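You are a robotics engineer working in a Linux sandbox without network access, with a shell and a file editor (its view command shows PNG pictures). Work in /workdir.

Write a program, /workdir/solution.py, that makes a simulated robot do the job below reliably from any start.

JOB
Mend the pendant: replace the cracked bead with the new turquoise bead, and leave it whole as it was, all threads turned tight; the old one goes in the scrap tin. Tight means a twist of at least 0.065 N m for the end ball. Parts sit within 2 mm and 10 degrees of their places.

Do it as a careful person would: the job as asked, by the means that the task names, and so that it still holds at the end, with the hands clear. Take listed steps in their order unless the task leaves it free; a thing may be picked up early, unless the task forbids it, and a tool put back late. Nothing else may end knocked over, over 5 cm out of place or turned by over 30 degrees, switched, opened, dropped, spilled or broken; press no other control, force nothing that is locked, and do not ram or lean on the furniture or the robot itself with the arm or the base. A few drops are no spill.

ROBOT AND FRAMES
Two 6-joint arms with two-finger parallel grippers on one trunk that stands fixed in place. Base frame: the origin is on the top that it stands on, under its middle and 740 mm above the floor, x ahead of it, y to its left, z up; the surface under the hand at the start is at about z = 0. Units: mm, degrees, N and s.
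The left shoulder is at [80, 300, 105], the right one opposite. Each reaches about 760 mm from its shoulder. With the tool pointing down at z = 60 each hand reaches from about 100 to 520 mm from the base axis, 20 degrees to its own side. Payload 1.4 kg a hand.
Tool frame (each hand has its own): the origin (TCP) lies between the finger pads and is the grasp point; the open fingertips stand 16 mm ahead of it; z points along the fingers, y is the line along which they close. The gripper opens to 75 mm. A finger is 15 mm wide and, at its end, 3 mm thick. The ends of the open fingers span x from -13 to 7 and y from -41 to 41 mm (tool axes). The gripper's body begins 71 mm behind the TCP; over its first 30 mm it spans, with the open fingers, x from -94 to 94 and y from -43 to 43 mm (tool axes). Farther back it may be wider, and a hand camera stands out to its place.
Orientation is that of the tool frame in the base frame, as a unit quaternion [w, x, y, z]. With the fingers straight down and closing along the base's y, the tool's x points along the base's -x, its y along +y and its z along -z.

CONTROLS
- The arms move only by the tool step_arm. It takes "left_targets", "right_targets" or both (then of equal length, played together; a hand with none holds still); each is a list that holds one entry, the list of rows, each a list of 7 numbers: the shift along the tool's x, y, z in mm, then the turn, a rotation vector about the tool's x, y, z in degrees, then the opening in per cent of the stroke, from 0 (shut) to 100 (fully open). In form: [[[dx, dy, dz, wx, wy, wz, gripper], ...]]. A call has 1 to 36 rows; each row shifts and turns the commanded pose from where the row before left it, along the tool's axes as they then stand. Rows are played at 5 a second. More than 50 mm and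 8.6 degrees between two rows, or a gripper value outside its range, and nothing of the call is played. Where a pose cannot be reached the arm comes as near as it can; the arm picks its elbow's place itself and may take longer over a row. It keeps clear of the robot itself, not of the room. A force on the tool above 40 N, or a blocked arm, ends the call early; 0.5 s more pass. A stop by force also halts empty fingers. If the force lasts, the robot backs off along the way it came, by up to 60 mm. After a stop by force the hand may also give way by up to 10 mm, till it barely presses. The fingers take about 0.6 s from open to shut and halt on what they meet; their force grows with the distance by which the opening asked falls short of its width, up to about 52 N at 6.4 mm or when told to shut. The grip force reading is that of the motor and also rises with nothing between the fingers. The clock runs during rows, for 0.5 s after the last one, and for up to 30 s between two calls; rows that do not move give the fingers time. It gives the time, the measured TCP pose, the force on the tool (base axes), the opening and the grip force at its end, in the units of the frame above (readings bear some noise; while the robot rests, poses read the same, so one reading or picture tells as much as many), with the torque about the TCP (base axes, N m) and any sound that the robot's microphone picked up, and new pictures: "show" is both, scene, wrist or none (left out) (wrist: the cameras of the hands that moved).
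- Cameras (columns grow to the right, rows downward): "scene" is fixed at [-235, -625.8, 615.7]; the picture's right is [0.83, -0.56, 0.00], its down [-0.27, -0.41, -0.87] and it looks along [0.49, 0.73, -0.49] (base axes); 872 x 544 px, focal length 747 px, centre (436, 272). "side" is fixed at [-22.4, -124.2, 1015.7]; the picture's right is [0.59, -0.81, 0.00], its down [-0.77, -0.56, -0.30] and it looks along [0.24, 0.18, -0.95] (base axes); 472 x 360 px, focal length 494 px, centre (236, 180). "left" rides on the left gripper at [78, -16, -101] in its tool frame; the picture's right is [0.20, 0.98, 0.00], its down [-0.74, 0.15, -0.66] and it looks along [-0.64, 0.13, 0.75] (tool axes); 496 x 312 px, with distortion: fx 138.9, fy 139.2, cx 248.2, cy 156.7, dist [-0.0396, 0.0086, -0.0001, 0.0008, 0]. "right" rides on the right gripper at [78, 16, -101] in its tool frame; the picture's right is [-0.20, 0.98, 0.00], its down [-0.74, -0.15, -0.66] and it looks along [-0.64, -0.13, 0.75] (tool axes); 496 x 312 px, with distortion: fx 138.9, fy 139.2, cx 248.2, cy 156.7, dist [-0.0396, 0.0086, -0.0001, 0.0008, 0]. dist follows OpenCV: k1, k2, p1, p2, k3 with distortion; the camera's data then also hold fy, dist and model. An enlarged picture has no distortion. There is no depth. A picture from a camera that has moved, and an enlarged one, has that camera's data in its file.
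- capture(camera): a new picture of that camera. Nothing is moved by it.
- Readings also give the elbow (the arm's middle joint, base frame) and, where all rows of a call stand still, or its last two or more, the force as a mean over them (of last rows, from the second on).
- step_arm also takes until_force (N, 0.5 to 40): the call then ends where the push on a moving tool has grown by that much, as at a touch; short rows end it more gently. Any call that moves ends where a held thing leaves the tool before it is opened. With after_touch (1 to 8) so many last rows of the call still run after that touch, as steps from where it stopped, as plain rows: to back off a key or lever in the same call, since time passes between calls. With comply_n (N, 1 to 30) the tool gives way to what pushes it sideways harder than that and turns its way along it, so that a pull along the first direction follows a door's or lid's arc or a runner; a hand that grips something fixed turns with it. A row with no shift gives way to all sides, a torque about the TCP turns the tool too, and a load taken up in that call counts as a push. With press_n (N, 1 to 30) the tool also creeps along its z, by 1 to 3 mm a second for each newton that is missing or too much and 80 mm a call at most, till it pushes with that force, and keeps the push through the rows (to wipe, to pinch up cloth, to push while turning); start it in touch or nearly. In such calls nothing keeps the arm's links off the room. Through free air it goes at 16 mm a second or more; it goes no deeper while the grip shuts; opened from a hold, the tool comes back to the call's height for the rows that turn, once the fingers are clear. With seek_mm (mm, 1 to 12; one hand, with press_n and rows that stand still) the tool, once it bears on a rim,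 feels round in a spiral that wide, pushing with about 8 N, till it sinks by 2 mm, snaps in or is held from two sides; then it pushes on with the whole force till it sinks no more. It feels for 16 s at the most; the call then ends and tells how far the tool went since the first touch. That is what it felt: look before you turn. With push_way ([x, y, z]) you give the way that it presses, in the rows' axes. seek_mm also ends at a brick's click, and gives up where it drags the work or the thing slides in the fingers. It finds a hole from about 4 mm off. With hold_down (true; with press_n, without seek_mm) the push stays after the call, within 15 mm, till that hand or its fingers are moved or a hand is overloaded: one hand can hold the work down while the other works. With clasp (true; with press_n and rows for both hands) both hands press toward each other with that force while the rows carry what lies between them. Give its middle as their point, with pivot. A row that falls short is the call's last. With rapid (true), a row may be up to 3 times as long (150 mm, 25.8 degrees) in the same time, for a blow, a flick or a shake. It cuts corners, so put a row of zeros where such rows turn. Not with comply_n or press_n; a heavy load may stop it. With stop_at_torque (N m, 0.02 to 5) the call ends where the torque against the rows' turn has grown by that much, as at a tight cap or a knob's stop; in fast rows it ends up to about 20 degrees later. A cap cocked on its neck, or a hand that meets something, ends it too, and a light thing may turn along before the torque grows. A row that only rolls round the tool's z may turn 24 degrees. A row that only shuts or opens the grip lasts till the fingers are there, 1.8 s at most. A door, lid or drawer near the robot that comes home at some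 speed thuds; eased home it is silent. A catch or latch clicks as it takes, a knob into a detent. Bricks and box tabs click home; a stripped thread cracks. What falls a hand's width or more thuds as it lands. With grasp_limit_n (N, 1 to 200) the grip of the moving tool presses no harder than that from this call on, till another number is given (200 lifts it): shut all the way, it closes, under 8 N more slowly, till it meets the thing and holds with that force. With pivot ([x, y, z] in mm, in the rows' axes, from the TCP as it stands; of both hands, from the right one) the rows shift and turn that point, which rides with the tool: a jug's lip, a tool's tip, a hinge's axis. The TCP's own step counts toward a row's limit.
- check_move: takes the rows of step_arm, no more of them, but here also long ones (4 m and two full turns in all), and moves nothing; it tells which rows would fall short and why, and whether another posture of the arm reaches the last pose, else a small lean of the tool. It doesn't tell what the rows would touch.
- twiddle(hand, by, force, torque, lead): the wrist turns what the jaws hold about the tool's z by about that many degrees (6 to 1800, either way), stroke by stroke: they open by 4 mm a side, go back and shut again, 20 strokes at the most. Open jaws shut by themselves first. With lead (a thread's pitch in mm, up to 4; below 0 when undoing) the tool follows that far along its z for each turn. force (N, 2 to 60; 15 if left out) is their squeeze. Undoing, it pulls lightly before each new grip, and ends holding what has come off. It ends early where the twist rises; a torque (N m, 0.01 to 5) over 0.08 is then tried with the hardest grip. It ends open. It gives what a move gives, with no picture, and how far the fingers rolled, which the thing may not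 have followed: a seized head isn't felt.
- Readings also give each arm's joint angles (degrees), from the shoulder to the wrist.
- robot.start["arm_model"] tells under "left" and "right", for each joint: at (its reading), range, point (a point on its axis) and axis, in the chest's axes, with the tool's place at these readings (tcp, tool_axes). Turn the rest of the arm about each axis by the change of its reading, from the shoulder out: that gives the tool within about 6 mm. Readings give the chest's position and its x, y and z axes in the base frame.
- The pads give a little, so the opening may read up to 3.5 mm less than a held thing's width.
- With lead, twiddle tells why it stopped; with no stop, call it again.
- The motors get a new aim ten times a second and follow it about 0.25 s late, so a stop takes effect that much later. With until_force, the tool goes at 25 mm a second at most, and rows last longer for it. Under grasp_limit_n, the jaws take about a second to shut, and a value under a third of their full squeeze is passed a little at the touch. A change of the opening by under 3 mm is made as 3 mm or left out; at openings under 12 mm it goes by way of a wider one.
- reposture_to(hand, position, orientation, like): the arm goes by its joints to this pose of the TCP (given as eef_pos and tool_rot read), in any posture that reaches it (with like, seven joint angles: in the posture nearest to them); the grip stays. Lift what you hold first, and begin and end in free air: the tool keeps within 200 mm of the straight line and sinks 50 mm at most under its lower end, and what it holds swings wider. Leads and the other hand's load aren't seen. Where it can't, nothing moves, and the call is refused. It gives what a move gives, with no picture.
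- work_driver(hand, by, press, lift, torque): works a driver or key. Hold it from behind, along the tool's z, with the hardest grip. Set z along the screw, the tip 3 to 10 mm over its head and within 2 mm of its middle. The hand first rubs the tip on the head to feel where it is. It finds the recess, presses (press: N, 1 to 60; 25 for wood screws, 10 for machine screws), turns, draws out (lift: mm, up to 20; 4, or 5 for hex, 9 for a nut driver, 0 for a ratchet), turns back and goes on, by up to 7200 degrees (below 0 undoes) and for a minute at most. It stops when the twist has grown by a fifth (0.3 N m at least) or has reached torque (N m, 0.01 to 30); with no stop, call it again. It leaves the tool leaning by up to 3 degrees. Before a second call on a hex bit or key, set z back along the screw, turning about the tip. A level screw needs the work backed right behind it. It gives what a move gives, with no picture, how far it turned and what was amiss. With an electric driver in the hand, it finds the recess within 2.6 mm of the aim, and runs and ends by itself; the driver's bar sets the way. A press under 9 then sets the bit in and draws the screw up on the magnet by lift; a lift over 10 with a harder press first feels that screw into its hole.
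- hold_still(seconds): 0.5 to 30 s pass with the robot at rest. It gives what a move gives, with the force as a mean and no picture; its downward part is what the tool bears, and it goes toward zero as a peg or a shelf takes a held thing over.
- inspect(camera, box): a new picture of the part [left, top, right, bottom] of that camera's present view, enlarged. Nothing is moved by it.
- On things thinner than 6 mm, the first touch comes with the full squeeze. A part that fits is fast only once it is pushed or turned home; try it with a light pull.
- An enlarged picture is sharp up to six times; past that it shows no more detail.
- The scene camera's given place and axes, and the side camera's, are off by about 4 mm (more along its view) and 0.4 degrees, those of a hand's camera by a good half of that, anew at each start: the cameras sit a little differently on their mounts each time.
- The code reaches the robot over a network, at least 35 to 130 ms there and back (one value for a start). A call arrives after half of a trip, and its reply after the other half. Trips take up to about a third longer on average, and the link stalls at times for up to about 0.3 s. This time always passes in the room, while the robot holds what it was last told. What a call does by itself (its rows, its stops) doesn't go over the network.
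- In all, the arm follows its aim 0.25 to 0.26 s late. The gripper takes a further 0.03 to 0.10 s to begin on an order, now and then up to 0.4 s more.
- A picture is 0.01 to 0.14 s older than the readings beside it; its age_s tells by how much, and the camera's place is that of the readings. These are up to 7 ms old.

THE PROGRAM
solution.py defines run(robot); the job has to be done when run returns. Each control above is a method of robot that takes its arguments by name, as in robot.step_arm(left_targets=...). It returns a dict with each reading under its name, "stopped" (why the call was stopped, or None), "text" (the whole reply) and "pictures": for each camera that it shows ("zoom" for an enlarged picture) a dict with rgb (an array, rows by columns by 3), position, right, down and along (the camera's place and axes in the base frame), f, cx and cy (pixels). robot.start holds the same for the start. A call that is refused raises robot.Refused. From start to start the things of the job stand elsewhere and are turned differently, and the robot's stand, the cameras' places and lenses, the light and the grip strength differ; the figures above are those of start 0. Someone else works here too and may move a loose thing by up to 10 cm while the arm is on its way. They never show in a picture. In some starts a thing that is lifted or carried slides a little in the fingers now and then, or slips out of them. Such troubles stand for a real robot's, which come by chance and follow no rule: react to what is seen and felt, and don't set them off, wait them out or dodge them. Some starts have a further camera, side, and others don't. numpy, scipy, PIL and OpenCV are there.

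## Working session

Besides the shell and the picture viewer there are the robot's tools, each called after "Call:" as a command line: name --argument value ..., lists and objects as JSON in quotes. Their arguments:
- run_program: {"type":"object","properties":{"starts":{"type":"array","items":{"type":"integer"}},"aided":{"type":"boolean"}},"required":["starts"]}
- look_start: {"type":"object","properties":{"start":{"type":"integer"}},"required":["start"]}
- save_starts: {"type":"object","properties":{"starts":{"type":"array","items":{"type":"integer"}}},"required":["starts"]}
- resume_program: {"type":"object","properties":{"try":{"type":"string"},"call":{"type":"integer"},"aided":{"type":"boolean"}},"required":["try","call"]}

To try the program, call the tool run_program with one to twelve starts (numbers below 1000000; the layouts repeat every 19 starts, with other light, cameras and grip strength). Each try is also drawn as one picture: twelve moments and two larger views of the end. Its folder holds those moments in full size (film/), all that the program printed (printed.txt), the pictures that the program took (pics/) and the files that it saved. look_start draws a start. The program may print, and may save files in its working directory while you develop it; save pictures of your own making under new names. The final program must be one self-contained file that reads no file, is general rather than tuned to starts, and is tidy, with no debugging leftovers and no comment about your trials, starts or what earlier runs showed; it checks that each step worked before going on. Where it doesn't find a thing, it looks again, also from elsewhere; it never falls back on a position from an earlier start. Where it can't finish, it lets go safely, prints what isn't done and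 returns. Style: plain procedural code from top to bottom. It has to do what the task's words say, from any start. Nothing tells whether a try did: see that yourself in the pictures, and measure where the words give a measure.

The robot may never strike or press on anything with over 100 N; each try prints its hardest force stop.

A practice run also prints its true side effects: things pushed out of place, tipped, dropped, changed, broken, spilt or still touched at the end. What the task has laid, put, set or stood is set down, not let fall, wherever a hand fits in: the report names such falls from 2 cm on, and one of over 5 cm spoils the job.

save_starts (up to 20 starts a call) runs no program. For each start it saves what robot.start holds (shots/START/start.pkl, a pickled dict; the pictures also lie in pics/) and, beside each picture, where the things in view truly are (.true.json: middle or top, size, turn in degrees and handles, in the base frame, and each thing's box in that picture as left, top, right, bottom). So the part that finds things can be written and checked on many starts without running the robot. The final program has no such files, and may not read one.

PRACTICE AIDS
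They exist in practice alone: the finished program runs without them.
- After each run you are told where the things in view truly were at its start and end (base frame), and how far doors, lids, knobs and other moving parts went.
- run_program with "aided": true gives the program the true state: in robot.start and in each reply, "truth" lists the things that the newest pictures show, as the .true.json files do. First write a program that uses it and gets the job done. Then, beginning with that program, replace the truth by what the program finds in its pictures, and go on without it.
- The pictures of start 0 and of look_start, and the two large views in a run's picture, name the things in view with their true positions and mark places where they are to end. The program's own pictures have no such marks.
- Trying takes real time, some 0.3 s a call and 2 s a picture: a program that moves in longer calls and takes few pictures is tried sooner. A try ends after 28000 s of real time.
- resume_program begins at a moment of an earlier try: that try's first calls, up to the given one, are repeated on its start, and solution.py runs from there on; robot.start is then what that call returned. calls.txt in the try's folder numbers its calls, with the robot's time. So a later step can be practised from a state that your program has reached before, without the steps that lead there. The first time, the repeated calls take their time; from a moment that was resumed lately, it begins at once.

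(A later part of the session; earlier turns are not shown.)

```bash
cd /workdir && cat src/e_plan.py src/f_act.py dbg.py exp.py
```

```text
# ---------------------------------------------------------------- keeping clear of things

TRAVEL_HEIGHT = 172.0


def rod(start, end, radius):
    """A rod as a row of spheres: x, y, z and radius."""
    count = int(length(np.subtract(end, start)) / 12) + 2
    return np.c_[np.linspace(start, end, count), np.full(count, radius)]


def obstacles(job, arm):
    other = job.arms["left" if arm.side == "right" else "right"]
    other_tool, other_axes = tool_pose(other)
    spheres = [rod([0, 0, 0], [0, 0, 60], 48), rod([0, 0, 60], [-90, 0, 400], 28),
               rod(other_tool, other_tool - 250 * other_axes[:, 2], 100)]
    for each in job.arms.values():
        spheres.append(rod(above(each.points[0], 0), above(each.points[0], 105), 52))
    spheres.append(rod(above(other.points[0], 105), other.reply[other.side + "_elbow"], 45))
    pendant = job.marks[job.pendant]
    spheres += [rod(above(pendant, 50), above(pendant, 122), 12), rod(above(pendant, 20), above(pendant, 30), 30),
                np.c_[above(pendant, 0) + ring(48, 5, 24), np.full(24, 10)]]
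    for place, points in ((job.leaflet, on_leaflet(np.arange(-210, 211, 14), np.arange(0, 304, 15))),
                          (job.tray, frame(68, 58, 11, 30)), (job.tin, frame(44, 44, 16, 20))):
        if place is not None:
            spheres.append(np.c_[placed(points, place), np.full(len(points), 2.0)])
    return np.vstack(spheres)


def clearance(arm, spheres, position, axes, gap):
    """The hand's least distance from the obstacles; boxes stand for its fingers, camera and wrist."""
    half = gap / 2
    boxes = np.array([[-14, 7, half + 5, 6, 16], [-30, 8, half + 14, -15, 6], [-55, 9, half + 22, -32, -15],
                      [-96, 10, max(half + 32, 48), -80, -32], [0, 100, 35, -122, -82], [-80, -8, 36, -300, -80]])
    low, high = boxes[:, [0, 2, 3]] * [1, -1, 1], boxes[:, [1, 2, 4]]
    local = ((spheres[:, :3] - position) @ axes)[:, None]
    to_boxes = length(np.maximum(np.maximum(low - local, local - high), 0)).min(axis=1)
    wrist = position + axes @ [-44, 0, -160]
    to_motor = length(spheres[:, :3] - wrist - 65 * unit(above(wrist - arm.points[0], 0))) - 42
    return (np.minimum(to_boxes, to_motor) - spheres[:, 3]).min()


def reach_miss(arm, position, axes):
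    swing = (bearing(arm, position) - bearing(arm, arm.tcp)) * arm.axes[0][2]
    return inverse(arm, position, axes, arm.at + np.eye(6)[0] * swing)[1]


def choose_grip(job, arm, point, depth, gap, most_lean=35.0):
    """The roll and lean with which the hand best gets at a point from above, and how much room it has there."""
    spheres, best = obstacles(job, arm), (np.inf, 0.0, 0.0, -1.0)
    for lean in np.arange(0.0, most_lean + 1, 5.0):
        for roll in np.arange(-90.0, 91.0, 15.0):
            axes = hand_axes(arm, point, roll, lean)
            position = point - depth * axes[:, 2]
            room = min(clearance(arm, spheres, position + UP * rise, axes, gap) + rise / 8 for rise in (0, 30, 60))
            cost = 2 * lean + 0.1 * abs(roll) + 40 * np.exp(-room / 10) + 200 * (room < 2)
            if cost < best[0] and max(reach_miss(arm, position + UP * rise, axes) for rise in (-4, 35)) < 0.5:
                best = (cost, roll, lean, room)
    return best[1:]


def travel(job, arm, position, roll=0.0, lean=0.0):
    """Go to a pose by the simplest way that is clear: straight, over the top, or drawn in toward the foot."""
    start, start_axes = tool_pose(arm)
    local = hand_axes(arm, start).T @ start_axes
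    here = np.r_[start, np.degrees(np.arctan2(-local[0, 1], local[1, 1])), np.degrees(np.arcsin(local[2, 0]))]
    there = np.r_[position, roll, lean]
    high = [np.r_[end[:2], max(end[2], TRAVEL_HEIGHT), end[3:]] for end in (here, there)]
    routes = [[here, np.r_[there[:2], max(here[2], there[2]), there[3:]], there] if here[2] > there[2] else
              [here, np.r_[here[:2], there[2], here[3:]], there], [here, *high, there]]
    for radius, swing in grid([260, 200], [0, -12, 12]):
        angle = np.radians(bearing(arm, start) + swing)
        inner = np.r_[arm.points[0][:2] + radius * np.array([np.cos(angle), np.sin(angle)]), TRAVEL_HEIGHT, here[3], 0]
        routes.append([here, inner, high[1], there])
    spheres, choices = obstacles(job, arm), []
    for route in routes:
        steps = []
        for first, second in zip(route, route[1:]):
            count = int(np.ceil(max(length(second[:3] - first[:3]) / 16, np.abs(second - first)[3:].max() / 3.5)))
            steps += [first + share * (second - first) for share in eased(count + 1)] if count else []
        poses = [(step[:3], hand_axes(arm, step, *step[3:])) for step in steps or [there]]
        rooms = np.array([clearance(arm, spheres, *pose, arm.gap) for pose in [(start, start_axes)] + poses])
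        wanted = np.minimum(min(rooms[0], 40.0), rooms[-1]) if job.calibrated else min(rooms[0], 45.0, rooms[-1])
        choices.append((min(rooms.min() - min(wanted, 14.0 if job.calibrated else 45.0) + 2, 0.0), poses))
    poses = max(choices, key=lambda choice: choice[0])[1]
    return follow(arm, joint_path(arm, poses))


# ---------------------------------------------------------------- looking at the work

WHOLE = [ONYX, SPACER, CRACKED, AMBER, BALL]


def new_mark(job, place):
    job.marks.append(np.array(place[:2], float))
    return len(job.marks) - 1


def pin(job, height):
    return above(job.marks[job.pendant], height)


def held_blocks(arm):
    position, axes = tool_pose(arm)
    return [(position + axes @ arm.hold, arm.held.radius + 1.0)] if arm.held else []


def sight_pendant(job, arm, spread=(3.0, 4.0), parts=None):
    """Measure the beads on the pin where they are expected, and calibrate with them."""
    parts = parts or job.stack
    blocks = held_blocks(arm) + ([(pin(job, BALL.seat + 2.5), BALL.radius + 2.0)] if job.ball_loose else [])
    height = np.mean([part.seat for part in parts])
    fit = measure(arm, parts, pin(job, height), spread, blocks)
    if fit:
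        note_sighting(job, arm, job.pendant, parts, fit, height)
    return fit


def first_look(job, robot):
    pictures = [fixed_picture(robot.start["pictures"][name]) for name in ("scene", "side")
                if name in robot.start["pictures"]]
    middle = np.array([300.0, 0.0])
    place, score = search(job, pictures[:1], pendant_pattern(job.stack), middle, 450, 5)
    job.first_sight, job.pendant = place[:2], new_mark(job, place)

    def faces_pendant(places):
        front = placed(np.array([[0.0, -1.0, 0.0]]), places * [0, 0, 1])[:, 0, :2]
        return (front * unit(place[:2] - places[:, :2])).sum(axis=1) > 0.3

    job.leaflet, score = search(job, pictures, LEAFLET, middle, 450, 16, np.arange(0, 360, 6.0), faces_pendant)
    return job.arms["left" if place[1] > 0 else "right"]


def get_bearings(job, arm):
    """Look at the pendant from several sides to calibrate the arm and its camera."""
    outward = unit(above(job.marks[job.pendant] - arm.points[0][:2], 0))
    travel(job, arm, pin(job, TRAVEL_HEIGHT) - 45 * outward)
    measure_friction(arm)
    views = [hand_picture(arm)]
    arm.gains = wood_gains(views[0])
    place, score = search(job, views, pendant_pattern(job.stack), job.marks[job.pendant], 60, 2)
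    job.marks[job.pendant] = place[:2]
    sight_pendant(job, arm, (9.0, 16.0), job.stack[2:])
    fingers = []
    for back, height, roll in ((15, 168, 0), (5, 162, -95), (0, 160, -20), (0, 160, 95), (0, 155, 20)):
        travel(job, arm, pin(job, height) - back * outward, roll)
        sight_pendant(job, arm, (7.0, 8.0))
        position, axes = tool_pose(arm)
        fingers.append(hand_picture(arm, position + axes @ [5.5, 0, 16], 4.5, nominal=True))
        views.append(hand_picture(arm))
    find_fingertips(arm, fingers)
    calibrate(job, arm)
    job.calibrated = True
    job.views = [place_picture(arm, view) for view in views]


# ---------------------------------------------------------------- the thread

def grip_depth(part):
    """How far ahead of the tool's origin a part's centre is held."""
    return 11.2 if part is BALL else 10.0


def stroke(arm, centre, rolls, lean, rise=0.0, **options):
    """Turn the hand about the pin, from one roll to another."""
    poses = []
    for share in eased(int(abs(rolls[1] - rolls[0]) / 4.5) + 2):
        axes = hand_axes(arm, centre, rolls[0] + share * (rolls[1] - rolls[0]), lean)
        poses.append((centre + UP * rise * share - grip_depth(BALL) * axes[:, 2], axes))
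    return follow(arm, joint_path(arm, poses), **options)


import pickle
np.set_printoptions(precision=2,suppress=True,linewidth=200)
DBG=[0]
def DEBUG(picture,parts,points,edges,match,tint):
    im=picture.rgb.copy()
    for u in edges: cv2.circle(im,(int(u[0]),int(u[1])),1,(255,0,0),-1)
    cv2.putText(im,f'{DBG[0]} {parts[-1].name} m{match:.2f} t{tint:.2f} n{len(points)}',(4,300),0,.6,(255,255,0),2)
    cv2.imwrite(f'fit{DBG[0]:03d}.png',im[:,:,::-1]); DBG[0]+=1
def TR(robot,*names):
    r=robot.capture(camera='scene'); T={t['name']:t for t in r.get('truth',[]) if 'centre' in t}
    return ' '.join(f"{k[:5]}{tuple(map(int,v['centre']))}y{int(v['yaw'])}t{v['tilt']}" for k,v in T.items() if k[:3] in names)
def ST(arm): r=arm.reply; return f"F{r[arm.side+'_ft_force']} Tz{r[arm.side+'_torque'][2]} gap{arm.gap} g{r[arm.side+'_grip_force']}"
_play=play_aims; LOG=open('moves.txt','w') if __import__('os').getcwd()!='/workdir' else None
def play_aims(arm,aims,passed=(),**o):
    import inspect as I
    s=_play(arm,aims,passed,**o); r=arm.reply; who='<'.join(f.function for f in I.stack()[1:5] if f.function not in ('follow','run'))
    ex=[l for l in r['text'].split('\n') if not l.startswith(('left_','right_','chest','time','truth'))]
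    a=forward(arm,aims[-1]+arm.offset)[0]; p=tool_pose(arm)[0]
    print(r['time'],who,len(aims)-1,'p',p,'aim-p',a-p,'slack',arm.slack,'j6 %.0f'%arm.motors[5],ST(arm),s or '',ex or '',file=LOG,flush=True)
    return s
def ball_height(job,arm,guess):
    fit=measure(arm,[BALL],pin(job,guess),(3,0))
    if not fit: return None
    o=fit.picture.position; v=unit(fit.middle-o); t=(pin(job,0)-o)[:2]@v[:2]/(v[:2]@v[:2]); return (o+t*v)[2]
def run(robot):
    job=SimpleNamespace(arms={s:make_arm(robot,s) for s in ('left','right')},leaflet=None,tray=None,tin=None,marks=[],calibrated=False,stack=list(WHOLE),ball_loose=False)
    arm=first_look(job,robot); get_bearings(job,arm)
    print(arm.offset,arm.mount,len(arm.tips),[round(reach_miss(arm,pin(job,140),hand_axes(arm,pin(job,0),r)),1) for r in (-100,-50,0,50,100)])
    set_fingers(arm,26); z=BALL.seat; job.stack.remove(BALL); job.ball_loose=True
    travel(job,arm,pin(job,150),100)
    for k in range(7):
        A=hand_axes(arm,pin(job,0),100); p=pin(job,z+11.2)
        line_to(arm,p,A); sight_pendant(job,arm); z=ball_height(job,arm,z) or z
        p=pin(job,z+11.2); e=settle_at(arm,p,A)
        set_fingers(arm,0,grasp_limit_n=25); g=arm.gap
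        s=stroke(arm,pin(job,z),(100,-100),0,.5); q,B=tool_pose(arm); st=ST(arm)
        line_to(arm,q+UP*4,B); up=tool_pose(arm)[0]-q
        print(k,'z',round(z,2),'e',round(e,1),g,s,q-p,st,'up',up,arm.gap,TR(robot,'end','pen'))
        if up[2]>2.8: 
            line_to(arm,q+UP*15,B); print(ST(arm),TR(robot,'end','pen','amb')); hand_picture(arm,q,6); break
        line_to(arm,q,B); relax(arm); set_fingers(arm,26)
        stroke(arm,pin(job,z+3),(-100,100),0)
```

```bash
cd /workdir && cut -c1-230 runs/016_start2/moves.txt | sed 's/\["left joints.*//' | head -90; cat runs/016_start2/printed.txt | tail -20
```

```text
7.2 travel<get_bearings 27 p [128.28 110.57 171.29] aim-p [ 0.12 -3.04  0.61] slack [ 0.37  0.3  -0.49 -0.21  0.12 -0.09] j6 -0 F[-0.5, 0.4, -0.4] Tz-0.01 gap75.1 g0.1  
8.9 measure_friction<get_bearings<<module> 5 p [127.89 107.12 169.74] aim-p [-1.32  3.41 -0.8 ] slack [ 0.21 -0.84  0.92 -0.1   0.34  0.61] j6 3 F[0.8, -1.6, 0.9] Tz-0.02 gap75.1 g0.0  
10.5 measure_friction<get_bearings<<module> 5 p [128.09 108.34 170.45] aim-p [ 1.01 -1.43  1.52] slack [-0.62  1.03 -1.17  0.84 -0.84 -0.9 ] j6 -0 F[-1.3, 0.5, -0.3] Tz0.0 gap75.1 g0.1  
12.1 measure_friction<get_bearings<<module> 5 p [127.51 107.12 169.63] aim-p [-0.53  1.34 -1.43] slack [ 0.54 -0.85  1.01 -0.69  0.83  0.8 ] j6 3 F[-1.0, -0.4, 0.6] Tz-0.01 gap75.1 g0.1  
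13.7 measure_friction<get_bearings<<module> 5 p [127.69 108.95 170.27] aim-p [ 1.02 -2.03  1.6 ] slack [-0.44  0.81 -1.06  0.55 -0.61 -0.64] j6 -0 F[-0.3, 0.3, -0.3] Tz0.0 gap75.1 g0.1  
15.3 measure_friction<get_bearings<<module> 5 p [127.56 107.15 169.33] aim-p [-0.97  1.95 -1.34] slack [ 0.5  -0.93  1.08 -0.6   0.63  0.53] j6 3 F[-0.2, 0.7, 0.7] Tz-0.02 gap75.1 g0.0  
16.9 measure_friction<get_bearings<<module> 5 p [128.55 108.75 171.04] aim-p [ 0.21 -1.81  0.53] slack [-0.34  1.18 -1.05  0.76 -0.67 -0.41] j6 -0 F[-0.4, 1.9, -1.0] Tz0.01 gap75.1 g0.0  
19.6 travel<get_bearings 6 p [135.35  76.16 167.45] aim-p [-1.07 -3.56  0.36] slack [ 0.32  0.25 -0.43 -0.3  -0.19  0.33] j6 0 F[1.0, 0.8, 0.0] Tz0.01 gap75.1 g0.1  
27.5 travel<get_bearings 32 p [142.95  60.7  160.44] aim-p [1.05 1.26 1.03] slack [-0.36 -0.83  0.53 -0.41 -0.    0.19] j6 89 F[-0.7, -1.2, -0.4] Tz0.0 gap75.1 g0.0  
33.8 travel<get_bearings 25 p [143.68  57.74 159.68] aim-p [-1.65 -1.26  0.37] slack [ 0.42  0.01 -0.12 -0.08 -0.2  -0.64] j6 21 F[-0.7, 0.6, -0.9] Tz-0.01 gap75.1 g0.0  
42.3 travel<get_bearings 36 p [143.07  58.38 158.9 ] aim-p [-1.15  0.82  1.01] slack [ 0.24 -0.72  0.43 -0.14 -0.   -0.64] j6 -80 F[0.3, -0.5, 1.2] Tz0.01 gap75.1 g0.0  
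43.1 travel<get_bearings 1 p [143.2   57.32 158.95] aim-p [-1.31  1.92  0.96] slack [ 0.26 -0.94  0.66 -0.14  0.04 -0.57] j6 -82 F[-0.6, 1.1, -0.1] Tz0.03 gap75.1 g0.0  
49.4 travel<get_bearings 25 p [143.14  60.61 152.76] aim-p [ 0.18  1.16 -0.26] slack [-0.11 -0.27  0.35 -0.14  0.07  0.27] j6 -14 F[0.5, -1.5, 1.0] Tz0.0 gap75.1 g0.0  
51.5 set_fingers<<module><_run_code 2 p [142.08  61.57 155.94] aim-p [ 0.23  1.34 -0.3 ] slack [-0.11 -0.25  0.35 -0.09  0.09  0.2 ] j6 -14 F[0.2, -0.4, 0.4] Tz0.0 gap26.1 g0.1  
57.6 travel<<module> 27 p [141.5   62.55 148.78] aim-p [-0.61  0.63  1.21] slack [ 0.15 -0.76  0.42 -0.25  0.05 -0.4 ] j6 -88 F[-0.4, -1.1, 0.3] Tz-0.01 gap26.1 g0.1  
58.6 line_to<<module> 2 p [142.38  63.06 137.19] aim-p [-0.29  0.92  0.53] slack [-0.   -0.73  0.52 -0.33 -0.05 -0.22] j6 -88 F[-0.5, -0.3, 0.1] Tz-0.01 gap26.1 g0.0  
59.8 settle_at<<module> 1 p [142.64  62.15 136.65] aim-p [-1.52  0.38 -0.82] slack [ 0.48 -0.34  0.53 -0.31  0.21 -0.04] j6 -88 F[-0.2, 0.2, 0.1] Tz0.03 gap26.1 g0.0  
60.6 settle_at<<module> 1 p [141.34  61.86 135.67] aim-p [-1.    0.93 -0.91] slack [ 0.36 -0.26  0.48 -0.24  0.24  0.34] j6 -88 F[0.4, 0.2, -1.0] Tz0.03 gap26.1 g0.0  
61.4 settle_at<<module> 1 p [141.23  61.75 135.49] aim-p [-0.07  1.21 -0.08] slack [ 0.18 -0.27  0.32 -0.08  0.3   0.34] j6 -88 F[0.1, -0.2, 0.0] Tz-0.01 gap26.1 g0.0  
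62.2 settle_at<<module> 1 p [141.16  61.9  135.46] aim-p [0.65 1.59 0.41] slack [ 0.05 -0.28  0.23  0.04  0.39  0.33] j6 -88 F[-0.7, 0.4, 0.8] Tz0.02 gap26.1 g0.1  
63.0 settle_at<<module> 1 p [141.88  61.97 135.94] aim-p [0.64 1.91 0.43] slack [-0.07 -0.3   0.21  0.13  0.22  0.22] j6 -87 F[0.4, -0.6, -0.1] Tz0.02 gap26.1 g0.1  
64.8 set_fingers<<module><_run_code 2 p [142.36  62.23 135.73] aim-p [0.16 1.65 0.65] slack [-0.05 -0.29  0.13  0.17  0.08  0.22] j6 -88 F[-1.0, -0.3, 1.0] Tz-0.03 gap12.4 g19.9  
72.6 stroke<<module> 36 p [141.4   62.46 134.29] aim-p [-0.04  1.37  2.54] slack [-0.47 -1.02  0.44 -0.13 -0.46  0.35] j6 68 F[1.3, -0.8, -0.6] Tz-0.05 gap12.4 g22.3  
75.2 stroke<<module> 10 p [141.74  62.04 134.71] aim-p [-0.84  2.79  2.06] slack [-0.37 -0.93  0.43  0.32 -0.34  0.55] j6 92 F[0.1, -0.9, 2.0] Tz-0.04 gap12.2 g22.0  
76.2 line_to<<module> 2 p [141.95  62.57 135.42] aim-p [ 0.61 -0.69  7.08] slack [-0.32 -0.58 -1.02  0.8  -0.4   0.35] j6 92 F[-0.9, -1.6, -3.2] Tz-0.02 gap12.2 g21.7  
77.3 line_to<<module> 2 p [142.02  62.05 134.54] aim-p [-0.57  0.02  1.  ] slack [-0.16 -0.54  0.33 -0.26 -0.4   0.16] j6 92 F[0.5, -0.1, -0.7] Tz-0.03 gap12.2 g22.2  
78.2 relax<<module><_run_code 1 p [141.97  62.09 134.48] aim-p [ 0.3  -0.04  0.48] slack [-0.16 -0.27  0.16 -0.17 -0.15  0.16] j6 92 F[-0.6, -0.2, -0.4] Tz-0.04 gap12.2 g21.8  
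79.4 set_fingers<<module><_run_code 2 p [142.08  61.93 134.56] aim-p [0.19 0.13 0.4 ] slack [-0.16 -0.26  0.17 -0.18 -0.16 -0.05] j6 92 F[-0.8, 1.0, -0.6] Tz0.04 gap26.3 g0.1  
87.2 stroke<<module> 36 p [141.69  61.02 138.67] aim-p [-1.79  2.11  0.32] slack [ 0.28 -0.92  0.78 -0.14 -0.16 -0.76] j6 -64 F[0.8, -0.9, 0.8] Tz-0.03 gap26.3 g0.1  
89.8 stroke<<module> 10 p [141.48  61.83 137.59] aim-p [-1.9   2.75  1.28] slack [ 0.29 -0.94  0.54  0.16 -0.07 -0.24] j6 -88 F[1.0, -1.5, 0.2] Tz0.0 gap26.3 g0.0  
90.8 line_to<<module> 2 p [141.69  61.75 136.04] aim-p [-0.37  1.75  1.47] slack [ 0.28 -1.19  0.8  -0.48  0.38  0.14] j6 -88 F[-0.1, -0.9, 0.7] Tz0.01 gap26.3 g0.1  
93.0 set_fingers<<module><_run_code 2 p [141.71  61.35 135.29] aim-p [-0.32  1.4   2.22] slack [ 0.28 -1.14  0.59 -0.34  0.38  0.12] j6 -88 F[0.7, -1.6, 0.6] Tz-0.01 gap13.0 g17.4  
100.8 stroke<<module> 36 p [143.25  61.67 134.54] aim-p [0.16 1.87 2.37] slack [-0.19 -1.18  0.54 -0.15  0.15  0.75] j6 68 F[0.0, -0.1, -0.1] Tz0.0 gap13.0 g21.6  
103.4 stroke<<module> 10 p [143.46  61.98 135.18] aim-p [-0.65  2.78  1.65] slack [-0.08 -0.98  0.49  0.19  0.16  0.65] j6 92 F[0.1, -1.3, -0.1] Tz0.02 gap12.8 g21.1  
104.4 line_to<<module> 2 p [143.32  62.45 135.2 ] aim-p [ 0.95 -0.28  7.39] slack [-0.08 -0.48 -1.26  0.97  0.12 -0.05] j6 92 F[0.1, -0.1, -5.0] Tz0.01 gap12.8 g21.7  
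105.5 line_to<<module> 2 p [144.02  61.62 135.33] aim-p [ 1.02 -1.28  3.17] slack [-0.08 -0.65 -0.12 -0.46 -0.03 -0.66] j6 92 F[-0.6, 0.6, -1.4] Tz0.01 gap12.8 g22.1  
106.2 relax<<module><_run_code 1 p [143.72  61.77 134.71] aim-p [ 0.82 -1.03  1.6 ] slack [-0.02 -0.11 -0.28 -0.09  0.04 -0.22] j6 92 F[-0.1, 0.3, -0.4] Tz0.01 gap12.8 g21.6  
107.5 set_fingers<<module><_run_code 2 p [143.74  61.78 134.75] aim-p [ 0.8  -1.03  1.57] slack [-0.02 -0.11 -0.27 -0.1   0.03 -0.21] j6 92 F[-0.5, 0.7, 0.2] Tz-0.02 gap25.7 g0.0  
115.3 stroke<<module> 36 p [142.37  61.77 138.4 ] aim-p [-2.44  0.08  1.04] slack [ 0.66 -0.48  0.23 -0.05  0.16 -0.07] j6 -64 F[0.0, -0.3, -0.3] Tz0.03 gap25.7 g0.1  
117.9 stroke<<module> 10 p [142.26  62.22 138.27] aim-p [-2.61  0.9   1.06] slack [ 0.63 -0.73  0.43 -0.03  0.1  -0.33] j6 -88 F[0.6, 0.8, 0.1] Tz0.0 gap25.7 g0.0  
118.9 line_to<<module> 2 p [141.72  61.5  136.77] aim-p [-1.38 -0.37  0.84] slack [ 0.67 -0.46  0.31 -0.22  0.52 -0.32] j6 -88 F[0.2, -0.7, 0.3] Tz0.01 gap25.7 g0.1  
121.0 set_fingers<<module><_run_code 2 p [141.39  60.97 136.97] aim-p [-1.04 -0.01  0.5 ] slack [ 0.46 -0.47  0.37 -0.31  0.34  0.06] j6 -88 F[-0.1, 0.9, -0.1] Tz-0.01 gap12.8 g19.3  
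128.8 stroke<<module> 36 p [143.06  61.91 135.47] aim-p [0.36 1.51 1.84] slack [-0.28 -0.64  0.19  0.08 -0.04  0.16] j6 68 F[0.7, -1.4, 0.3] Tz-0.01 gap12.4 g21.0  
131.5 stroke<<module> 10 p [143.67  62.17 135.85] aim-p [-0.84  2.49  1.39] slack [-0.05 -0.59  0.2   0.48  0.09  0.69] j6 92 F[-0.8, -1.1, -2.9] Tz0.02 gap12.2 g21.0  
132.5 line_to<<module> 2 p [143.4   62.73 136.28] aim-p [0.46 0.09 7.06] slack [-0.04 -0.43 -1.23  1.12  0.1   0.26] j6 92 F[0.2, 0.5, -5.3] Tz-0.03 gap12.2 g21.0  
133.6 line_to<<module> 2 p [144.04  61.9  135.97] aim-p [ 1.03 -1.38  2.64] slack [-0.01 -0.43 -0.22 -0.27  0.07 -0.09] j6 92 F[-1.9, 0.1, -2.7] Tz0.0 gap12.2 g21.0  
134.3 relax<<module><_run_code 1 p [143.98  62.01 135.83] aim-p [ 1.13 -1.15  2.02] slack [-0.06 -0.24 -0.25 -0.17  0.06 -0.09] j6 92 F[-0.2, -0.6, 0.5] Tz0.02 gap12.2 g21.2  
135.5 set_fingers<<module><_run_code 2 p [143.98  61.99 136.02] aim-p [ 1.13 -1.12  1.83] slack [-0.06 -0.24 -0.21 -0.2   0.07 -0.09] j6 92 F[-0.8, -0.4, 0.3] Tz0.01 gap26.3 g0.0  
143.4 stroke<<module> 36 p [141.61  62.33 137.9 ] aim-p [-1.65 -0.61  1.94] slack [ 0.48 -0.44 -0.03 -0.    0.1  -0.19] j6 -64 F[0.7, -1.1, -0.3] Tz0.04 gap26.3 g0.1  
145.9 stroke<<module> 10 p [141.72  63.59 137.91] aim-p [-2.05 -0.62  1.82] slack [ 0.7  -0.3  -0.1   0.13  0.31 -0.1 ] j6 -88 F[0.2, 0.7, -0.3] Tz0.01 gap26.3 g0.1  
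146.9 line_to<<module> 2 p [141.02  63.24 134.25] aim-p [-0.91 -2.6  -0.95] slack [ 0.63  0.7  -0.33 -0.11  0.5   0.33] j6 -88 F[0.7, -0.6, 1.2] Tz0.01 gap26.3 g0.0  
148.1 settle_at<<module> 1 p [141.22  63.57 134.2 ] aim-p [ 1.38 -3.71  2.11] slack [ 0.21  0.78 -1.09  0.2   0.58  0.35] j6 -88 F[0.1, 0.3, -0.5] Tz0.02 gap26.3 g0.0  
148.9 settle_at<<module> 1 p [142.52  60.31 137.42] aim-p [ 1.38 -2.87  1.68] slack [ 0.27  0.53 -0.74  0.03  0.72  0.38] j6 -88 F[-0.3, 1.7, 0.0] Tz0.0 gap26.3 g0.0  
149.7 settle_at<<module> 1 p [143.59  61.08 136.22] aim-p [-0.14 -1.51  1.01] slack [ 0.38  0.25 -0.38  0.05  0.44  0.4 ] j6 -88 F[0.7, -0.5, 0.5] Tz0.0 gap26.3 g0.1  
150.5 settle_at<<module> 1 p [142.71  61.18 136.28] aim-p [-1.37 -1.62  2.52] slack [ 0.5  -0.27 -0.3  -0.07  0.19  0.43] j6 -88 F[-0.4, -0.7, -0.2] Tz0.02 gap26.3 g0.1  
151.2 settle_at<<module> 1 p [142.75  61.   136.39] aim-p [-1.83 -1.59  3.13] slack [ 0.61 -0.53 -0.19 -0.15  0.21  0.36] j6 -88 F[-0.1, 1.0, -0.6] Tz-0.01 gap26.3 g0.2  
152.1 settle_at<<module> 1 p [142.54  61.38 137.83] aim-p [-2.08 -1.95  2.3 ] slack [ 0.66 -0.08 -0.41  0.07  0.18  0.28] j6 -88 F[0.0, -0.4, 0.1] Tz0.0 gap26.3 g0.1  
152.8 settle_at<<module> 1 p [142.04  61.39 137.63] aim-p [-1.83 -2.33  1.65] slack [ 0.61  0.35 -0.66  0.27  0.17  0.21] j6 -88 F[-1.1, 0.3, 0.0] Tz0.0 gap26.3 g0.0  
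153.6 settle_at<<module> 1 p [142.02  61.47 137.9 ] aim-p [-0.26 -2.35  0.73] slack [ 0.25  0.45 -0.55  0.06  0.17  0.14] j6 -88 F[0.1, 0.8, -0.7] Tz0.04 gap26.3 g0.2  
154.4 settle_at<<module> 1 p [142.03  61.03 137.21] aim-p [ 0.1  -2.57 -0.42] slack [ 0.19  0.43 -0.27 -0.26  0.18  0.04] j6 -88 F[0.3, 1.3, -0.5] Tz0.02 gap26.3 g0.0  
156.2 set_fingers<<module><_run_code 2 p [142.06  60.73 136.97] aim-p [ 0.06 -2.27 -0.18] slack [ 0.19  0.42 -0.31 -0.17  0.19  0.08] j6 -88 F[-0.2, 0.4, 0.1] Tz0.02 gap13.0 g17.4  
164.0 stroke<<module> 36 p [142.93  61.98 134.35] aim-p [0.46 0.8  3.36] slack [-0.08 -0.62 -0.23  0.38  0.21  0.63] j6 68 F[0.1, 0.4, 0.6] Tz0.0 gap12.8 g22.1  
166.6 stroke<<module> 10 p [142.87  61.65 135.  ] aim-p [-0.09  2.41  2.65] slack [ 0.07 -0.73 -0.03  0.53  0.49  0.54] j6 92 F[1.2, -0.9, 0.3] Tz-0.01 gap12.8 g21.3  
167.6 line_to<<module> 2 p [142.82  62.19 135.13] aim-p [0.16 0.43 7.25] slack [ 0.16 -0.44 -1.31  1.3   0.35  0.35] j6 92 F[-1.2, -0.3, -3.1] Tz0.0 gap12.8 g21.8  
168.7 line_to<<module> 2 p [143.43  61.5  134.94] aim-p [-0.21 -1.08  3.22] slack [ 0.42 -0.42 -0.42  0.13  0.39  0.35] j6 92 F[0.3, -0.7, -0.9] Tz0.03 gap12.8 g21.5  
169.5 relax<<module><_run_code 1 p [143.45  61.71 134.95] aim-p [ 0.91 -0.47  2.32] slack [ 0.01 -0.29 -0.3   0.07  0.2   0.13] j6 92 F[-0.8, -1.7, -1.2] Tz0.0 gap12.8 g21.5  
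170.5 set_fingers<<module><_run_code 2 p [144.42  61.99 134.82] aim-p [-0.06 -0.75  2.46] slack [ 0.25 -0.29 -0.34  0.15  0.24  0.29] j6 92 F[-0.1, 0.0, 0.0] Tz0.01 gap25.7 g0.1  
178.3 stroke<<module> 36 p [143.94  63.69 138.36] aim-p [-2.09 -1.99  2.25] slack [ 0.64 -0.46 -0.11 -0.16  0.08 -0.45] j6 -64 F[0.5, -0.3, 0.9] Tz0.01 gap25.7 g0.1  
180.9 stroke<<module> 10 p [144.11  63.16 138.49] aim-p [-2.53 -0.27  2.06] slack [ 0.73 -0.42 -0.05  0.15  0.2   0.05] j6 -88 F[-0.1, -0.6, -0.2] Tz-0.01 gap25.7 g0.0  
181.9 line_to<<module> 2 p [141.21  62.89 135.59] aim-p [-2.46 -2.28  0.96] slack [ 0.62 -0.2  -0.05 -0.39 -0.03  0.41] j6 -88 F[0.5, -0.4, 0.7] Tz-0.03 gap25.7 g0.0  
183.1 settle_at<<module> 1 p [141.55  63.05 135.85] aim-p [-0.36 -4.78  3.22] slack [ 0.25  0.12 -0.84 -0.31 -0.01  0.33] j6 -88 F[-0.4, 0.6, -0.4] Tz-0.02 gap25.7 g0.0  
184.1 settle_at<<module> 1 p [142.03  61.18 138.  ] aim-p [ 0.04 -4.72  1.84] slack [ 0.19  0.44 -0.8  -0.3   0.06  0.3 ] j6 -88 F[-0.1, 0.8, 0.4] Tz0.0 gap25.7 g0.2  
185.8 set_fingers<<module><_run_code 2 p [142.09  60.72 138.59] aim-p [-0.02 -4.26  1.25] slack [ 0.24  0.44 -0.66 -0.32  0.13  0.3 ] j6 -88 F[-0.3, 0.5, 0.0] Tz0.01 gap12.8 g22.1  
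193.7 stroke<<module> 36 p [143.01  62.13 135.92] aim-p [0.74 1.12 1.95] slack [-0.03 -0.35 -0.18  0.39  0.43  0.64] j6 68 F[1.2, -0.9, 0.7] Tz-0.02 gap12.6 g21.3  
196.2 stroke<<module> 10 p [143.3   62.2  135.91] aim-p [-0.18  2.35  1.9 ] slack [ 0.08 -0.4  -0.15  0.72  0.47  0.75] j6 92 F[0.0, -0.3, -0.3] Tz-0.01 gap12.4 g21.1  
197.2 line_to<<module> 2 p [142.87  62.71 136.26] aim-p [0.21 1.13 6.53] slack [ 0.08 -0.33 -1.25  1.4   0.38  0.33] j6 92 F[-0.6, -0.2, -4.0] Tz-0.05 gap12.4 g20.9  
198.3 line_to<<module> 2 p [143.59  61.95 136.08] aim-p [ 1.61 -1.61  2.23] slack [ 0.27 -0.32 -0.32 -0.25  0.62  0.32] j6 92 F[-1.2, -0.7, -2.2] Tz-0.01 gap12.4 g21.3  
199.1 relax<<module><_run_code 1 p [143.59  61.95 136.08] aim-p [ 1.46 -1.25  2.48] slack [-0.08 -0.31 -0.29 -0.17  0.1   0.04] j6 92 F[-0.7, 0.3, -0.8] Tz0.0 gap12.4 g20.4  
200.3 set_fingers<<module><_run_code 2 p [144.64  62.03 136.33] aim-p [ 0.41 -1.33  2.23] slack [ 0.13 -0.31 -0.24 -0.15  0.1   0.09] j6 92 F[-0.7, -0.4, 0.2] Tz0.05 gap26.5 g0.0  
208.2 stroke<<module> 36 p [144.66  63.78 138.27] aim-p [-2.82 -1.75  2.62] slack [ 0.93 -0.28 -0.3   0.11  0.32 -0.02] j6 -64 F[0.3, -0.1, -1.1] Tz0.02 gap26.5 g0.0  
210.8 stroke<<module> 10 p [143.5   63.38 138.4 ] aim-p [-1.94 -0.13  2.42] slack [ 0.69 -0.28 -0.24  0.32  0.35  0.17] j6 -88 F[0.1, -0.5, 0.2] Tz0.05 gap26.5 g0.1  
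211.8 line_to<<module> 2 p [143.52  63.37 135.87] aim-p [-2.93 -4.24 -0.38] slack [ 1.06  0.73 -0.52 -0.25  0.36  0.8 ] j6 -88 F[0.6, -0.3, 0.4] Tz-0.03 gap26.5 g0.1  
212.9 settle_at<<module> 1 p [141.82  62.19 136.58] aim-p [-2.58 -5.05  0.32] slack [ 0.93  0.95 -0.89 -0.06  0.27  0.66] j6 -88 F[0.1, 0.9, -0.6] Tz0.01 gap26.5 g0.1  
213.7 settle_at<<module> 1 p [141.88  62.38 136.11] aim-p [ 0.51 -5.32  1.5 ] slack [ 0.23  1.11 -1.32  0.14  0.24  0.24] j6 -88 F[-0.3, 0.8, -0.5] Tz0.03 gap26.5 g0.1  
214.5 settle_at<<module> 1 p [142.87  61.29 137.24] aim-p [ 0.14 -5.19  1.55] slack [ 0.29  1.14 -1.36  0.25  0.2   0.19] j6 -88 F[-0.8, 0.6, -0.1] Tz-0.02 gap26.5 g0.0  
216.3 set_fingers<<module><_run_code 2 p [142.94  60.53 137.27] aim-p [ 0.06 -4.43  1.52] slack [ 0.29  0.67 -0.93 -0.05  0.22  0.19] j6 -88 F[0.1, 1.3, 0.5] Tz0.01 gap13.0 g17.8  
224.2 stroke<<module> 36 p [141.81  61.78 134.42] aim-p [1.66 1.11 3.64] slack [-0.05 -0.49 -0.48  0.52  0.65  0.39] j6 68 F[0.0, -0.5, 0.5] Tz0.01 gap12.2 g22.2  
226.8 stroke<<module> 10 p [142.1   61.89 134.82] aim-p [0.75 2.27 3.19] slack [ 0.27 -0.59 -0.37  0.8   1.02  1.  ] j6 91 F[-0.4, -1.0, -1.3] Tz0.0 gap12.2 g21.8  
227.8 line_to<<module> 2 p [141.86  62.14 135.18] aim-p [-1.02  1.44  7.05] slack [ 0.35 -0.47 -1.27  1.58  0.46  0.43] j6 91 F[-0.6, -1.5, -4.5] Tz0.02 gap12.2 g22.0  
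228.9 line_to<<module> 2 p [142.34  61.51 134.86] aim-p [ 0.06 -0.51  2.95] slack [ 0.43 -0.47 -0.35  0.18  0.57  0.53] j6 91 F[0.6, -1.3, 0.7] Tz-0.03 gap12.2 g21.9  
[-0.71  1.73 -0.    2.28  3.96 -2.38] [-0.7   0.92  2.61  0.04 -0.15  0.1 ] 2 [np.float64(0.0), np.float64(0.0), np.float64(0.0), np.float64(0.0), np.float64(0.0)]
0 z 124.76 e 0.3 12.4 None [-0.14 -0.24 -1.25] F[0.1, -0.9, 2.0] Tz-0.04 gap12.2 g22.0 up [0.21 0.53 0.71] 12.2 penda(144, 61, 63)y-111t0 end b(144, 61, 126)y92t0
1 z 125.18 e 0.7 13.0 None [ 1.28  0.64 -1.2 ] F[0.1, -1.3, -0.1] Tz0.02 gap12.8 g21.1 up [-0.14  0.47  0.03] 12.8 penda(144, 61, 63)y-111t0 end b(144, 61, 127)y-71t0
2 z 125.52 e 0.5 12.8 None [ 1.48  0.91 -0.87] F[-0.8, -1.1, -2.9] Tz0.02 gap12.2 g21.0 up [-0.27  0.56  0.44] 12.2 penda(144, 61, 63)y-111t0 end b(144, 61, 127)y136t0
3 z 125.79 e 0.3 13.0 None [ 0.58  0.63 -1.99] F[1.2, -0.9, 0.3] Tz-0.01 gap12.8 g21.3 up [-0.05  0.54  0.13] 12.8 penda(144, 61, 63)y-111t0 end b(144, 61, 127)y-28t0
4 z 126.04 e 0.8 12.8 None [ 1.04  0.92 -1.33] F[0.0, -0.3, -0.3] Tz-0.01 gap12.4 g21.1 up [-0.43  0.51  0.35] 12.4 penda(144, 61, 63)y-111t0 end b(144, 61, 127)y178t0
5 z 126.11 e 0.5 13.0 None [-0.27  0.79 -2.49] F[-0.4, -1.0, -1.3] Tz0.0 gap12.2 g21.8 up [-0.24  0.25  0.36] 12.2 penda(144, 62, 63)y-111t0 end b(144, 62, 128)y6t0
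6 z 126.68 e 0.6 13.1 None [ 0.31  0.91 -2.44] F[-0.4, -1.9, -0.5] Tz-0.04 gap13.0 g22.4 up [-0.07  0.55  0.27] 13.0 penda(144, 62, 63)y-111t0 end b(144, 62, 128)y-156t0
```

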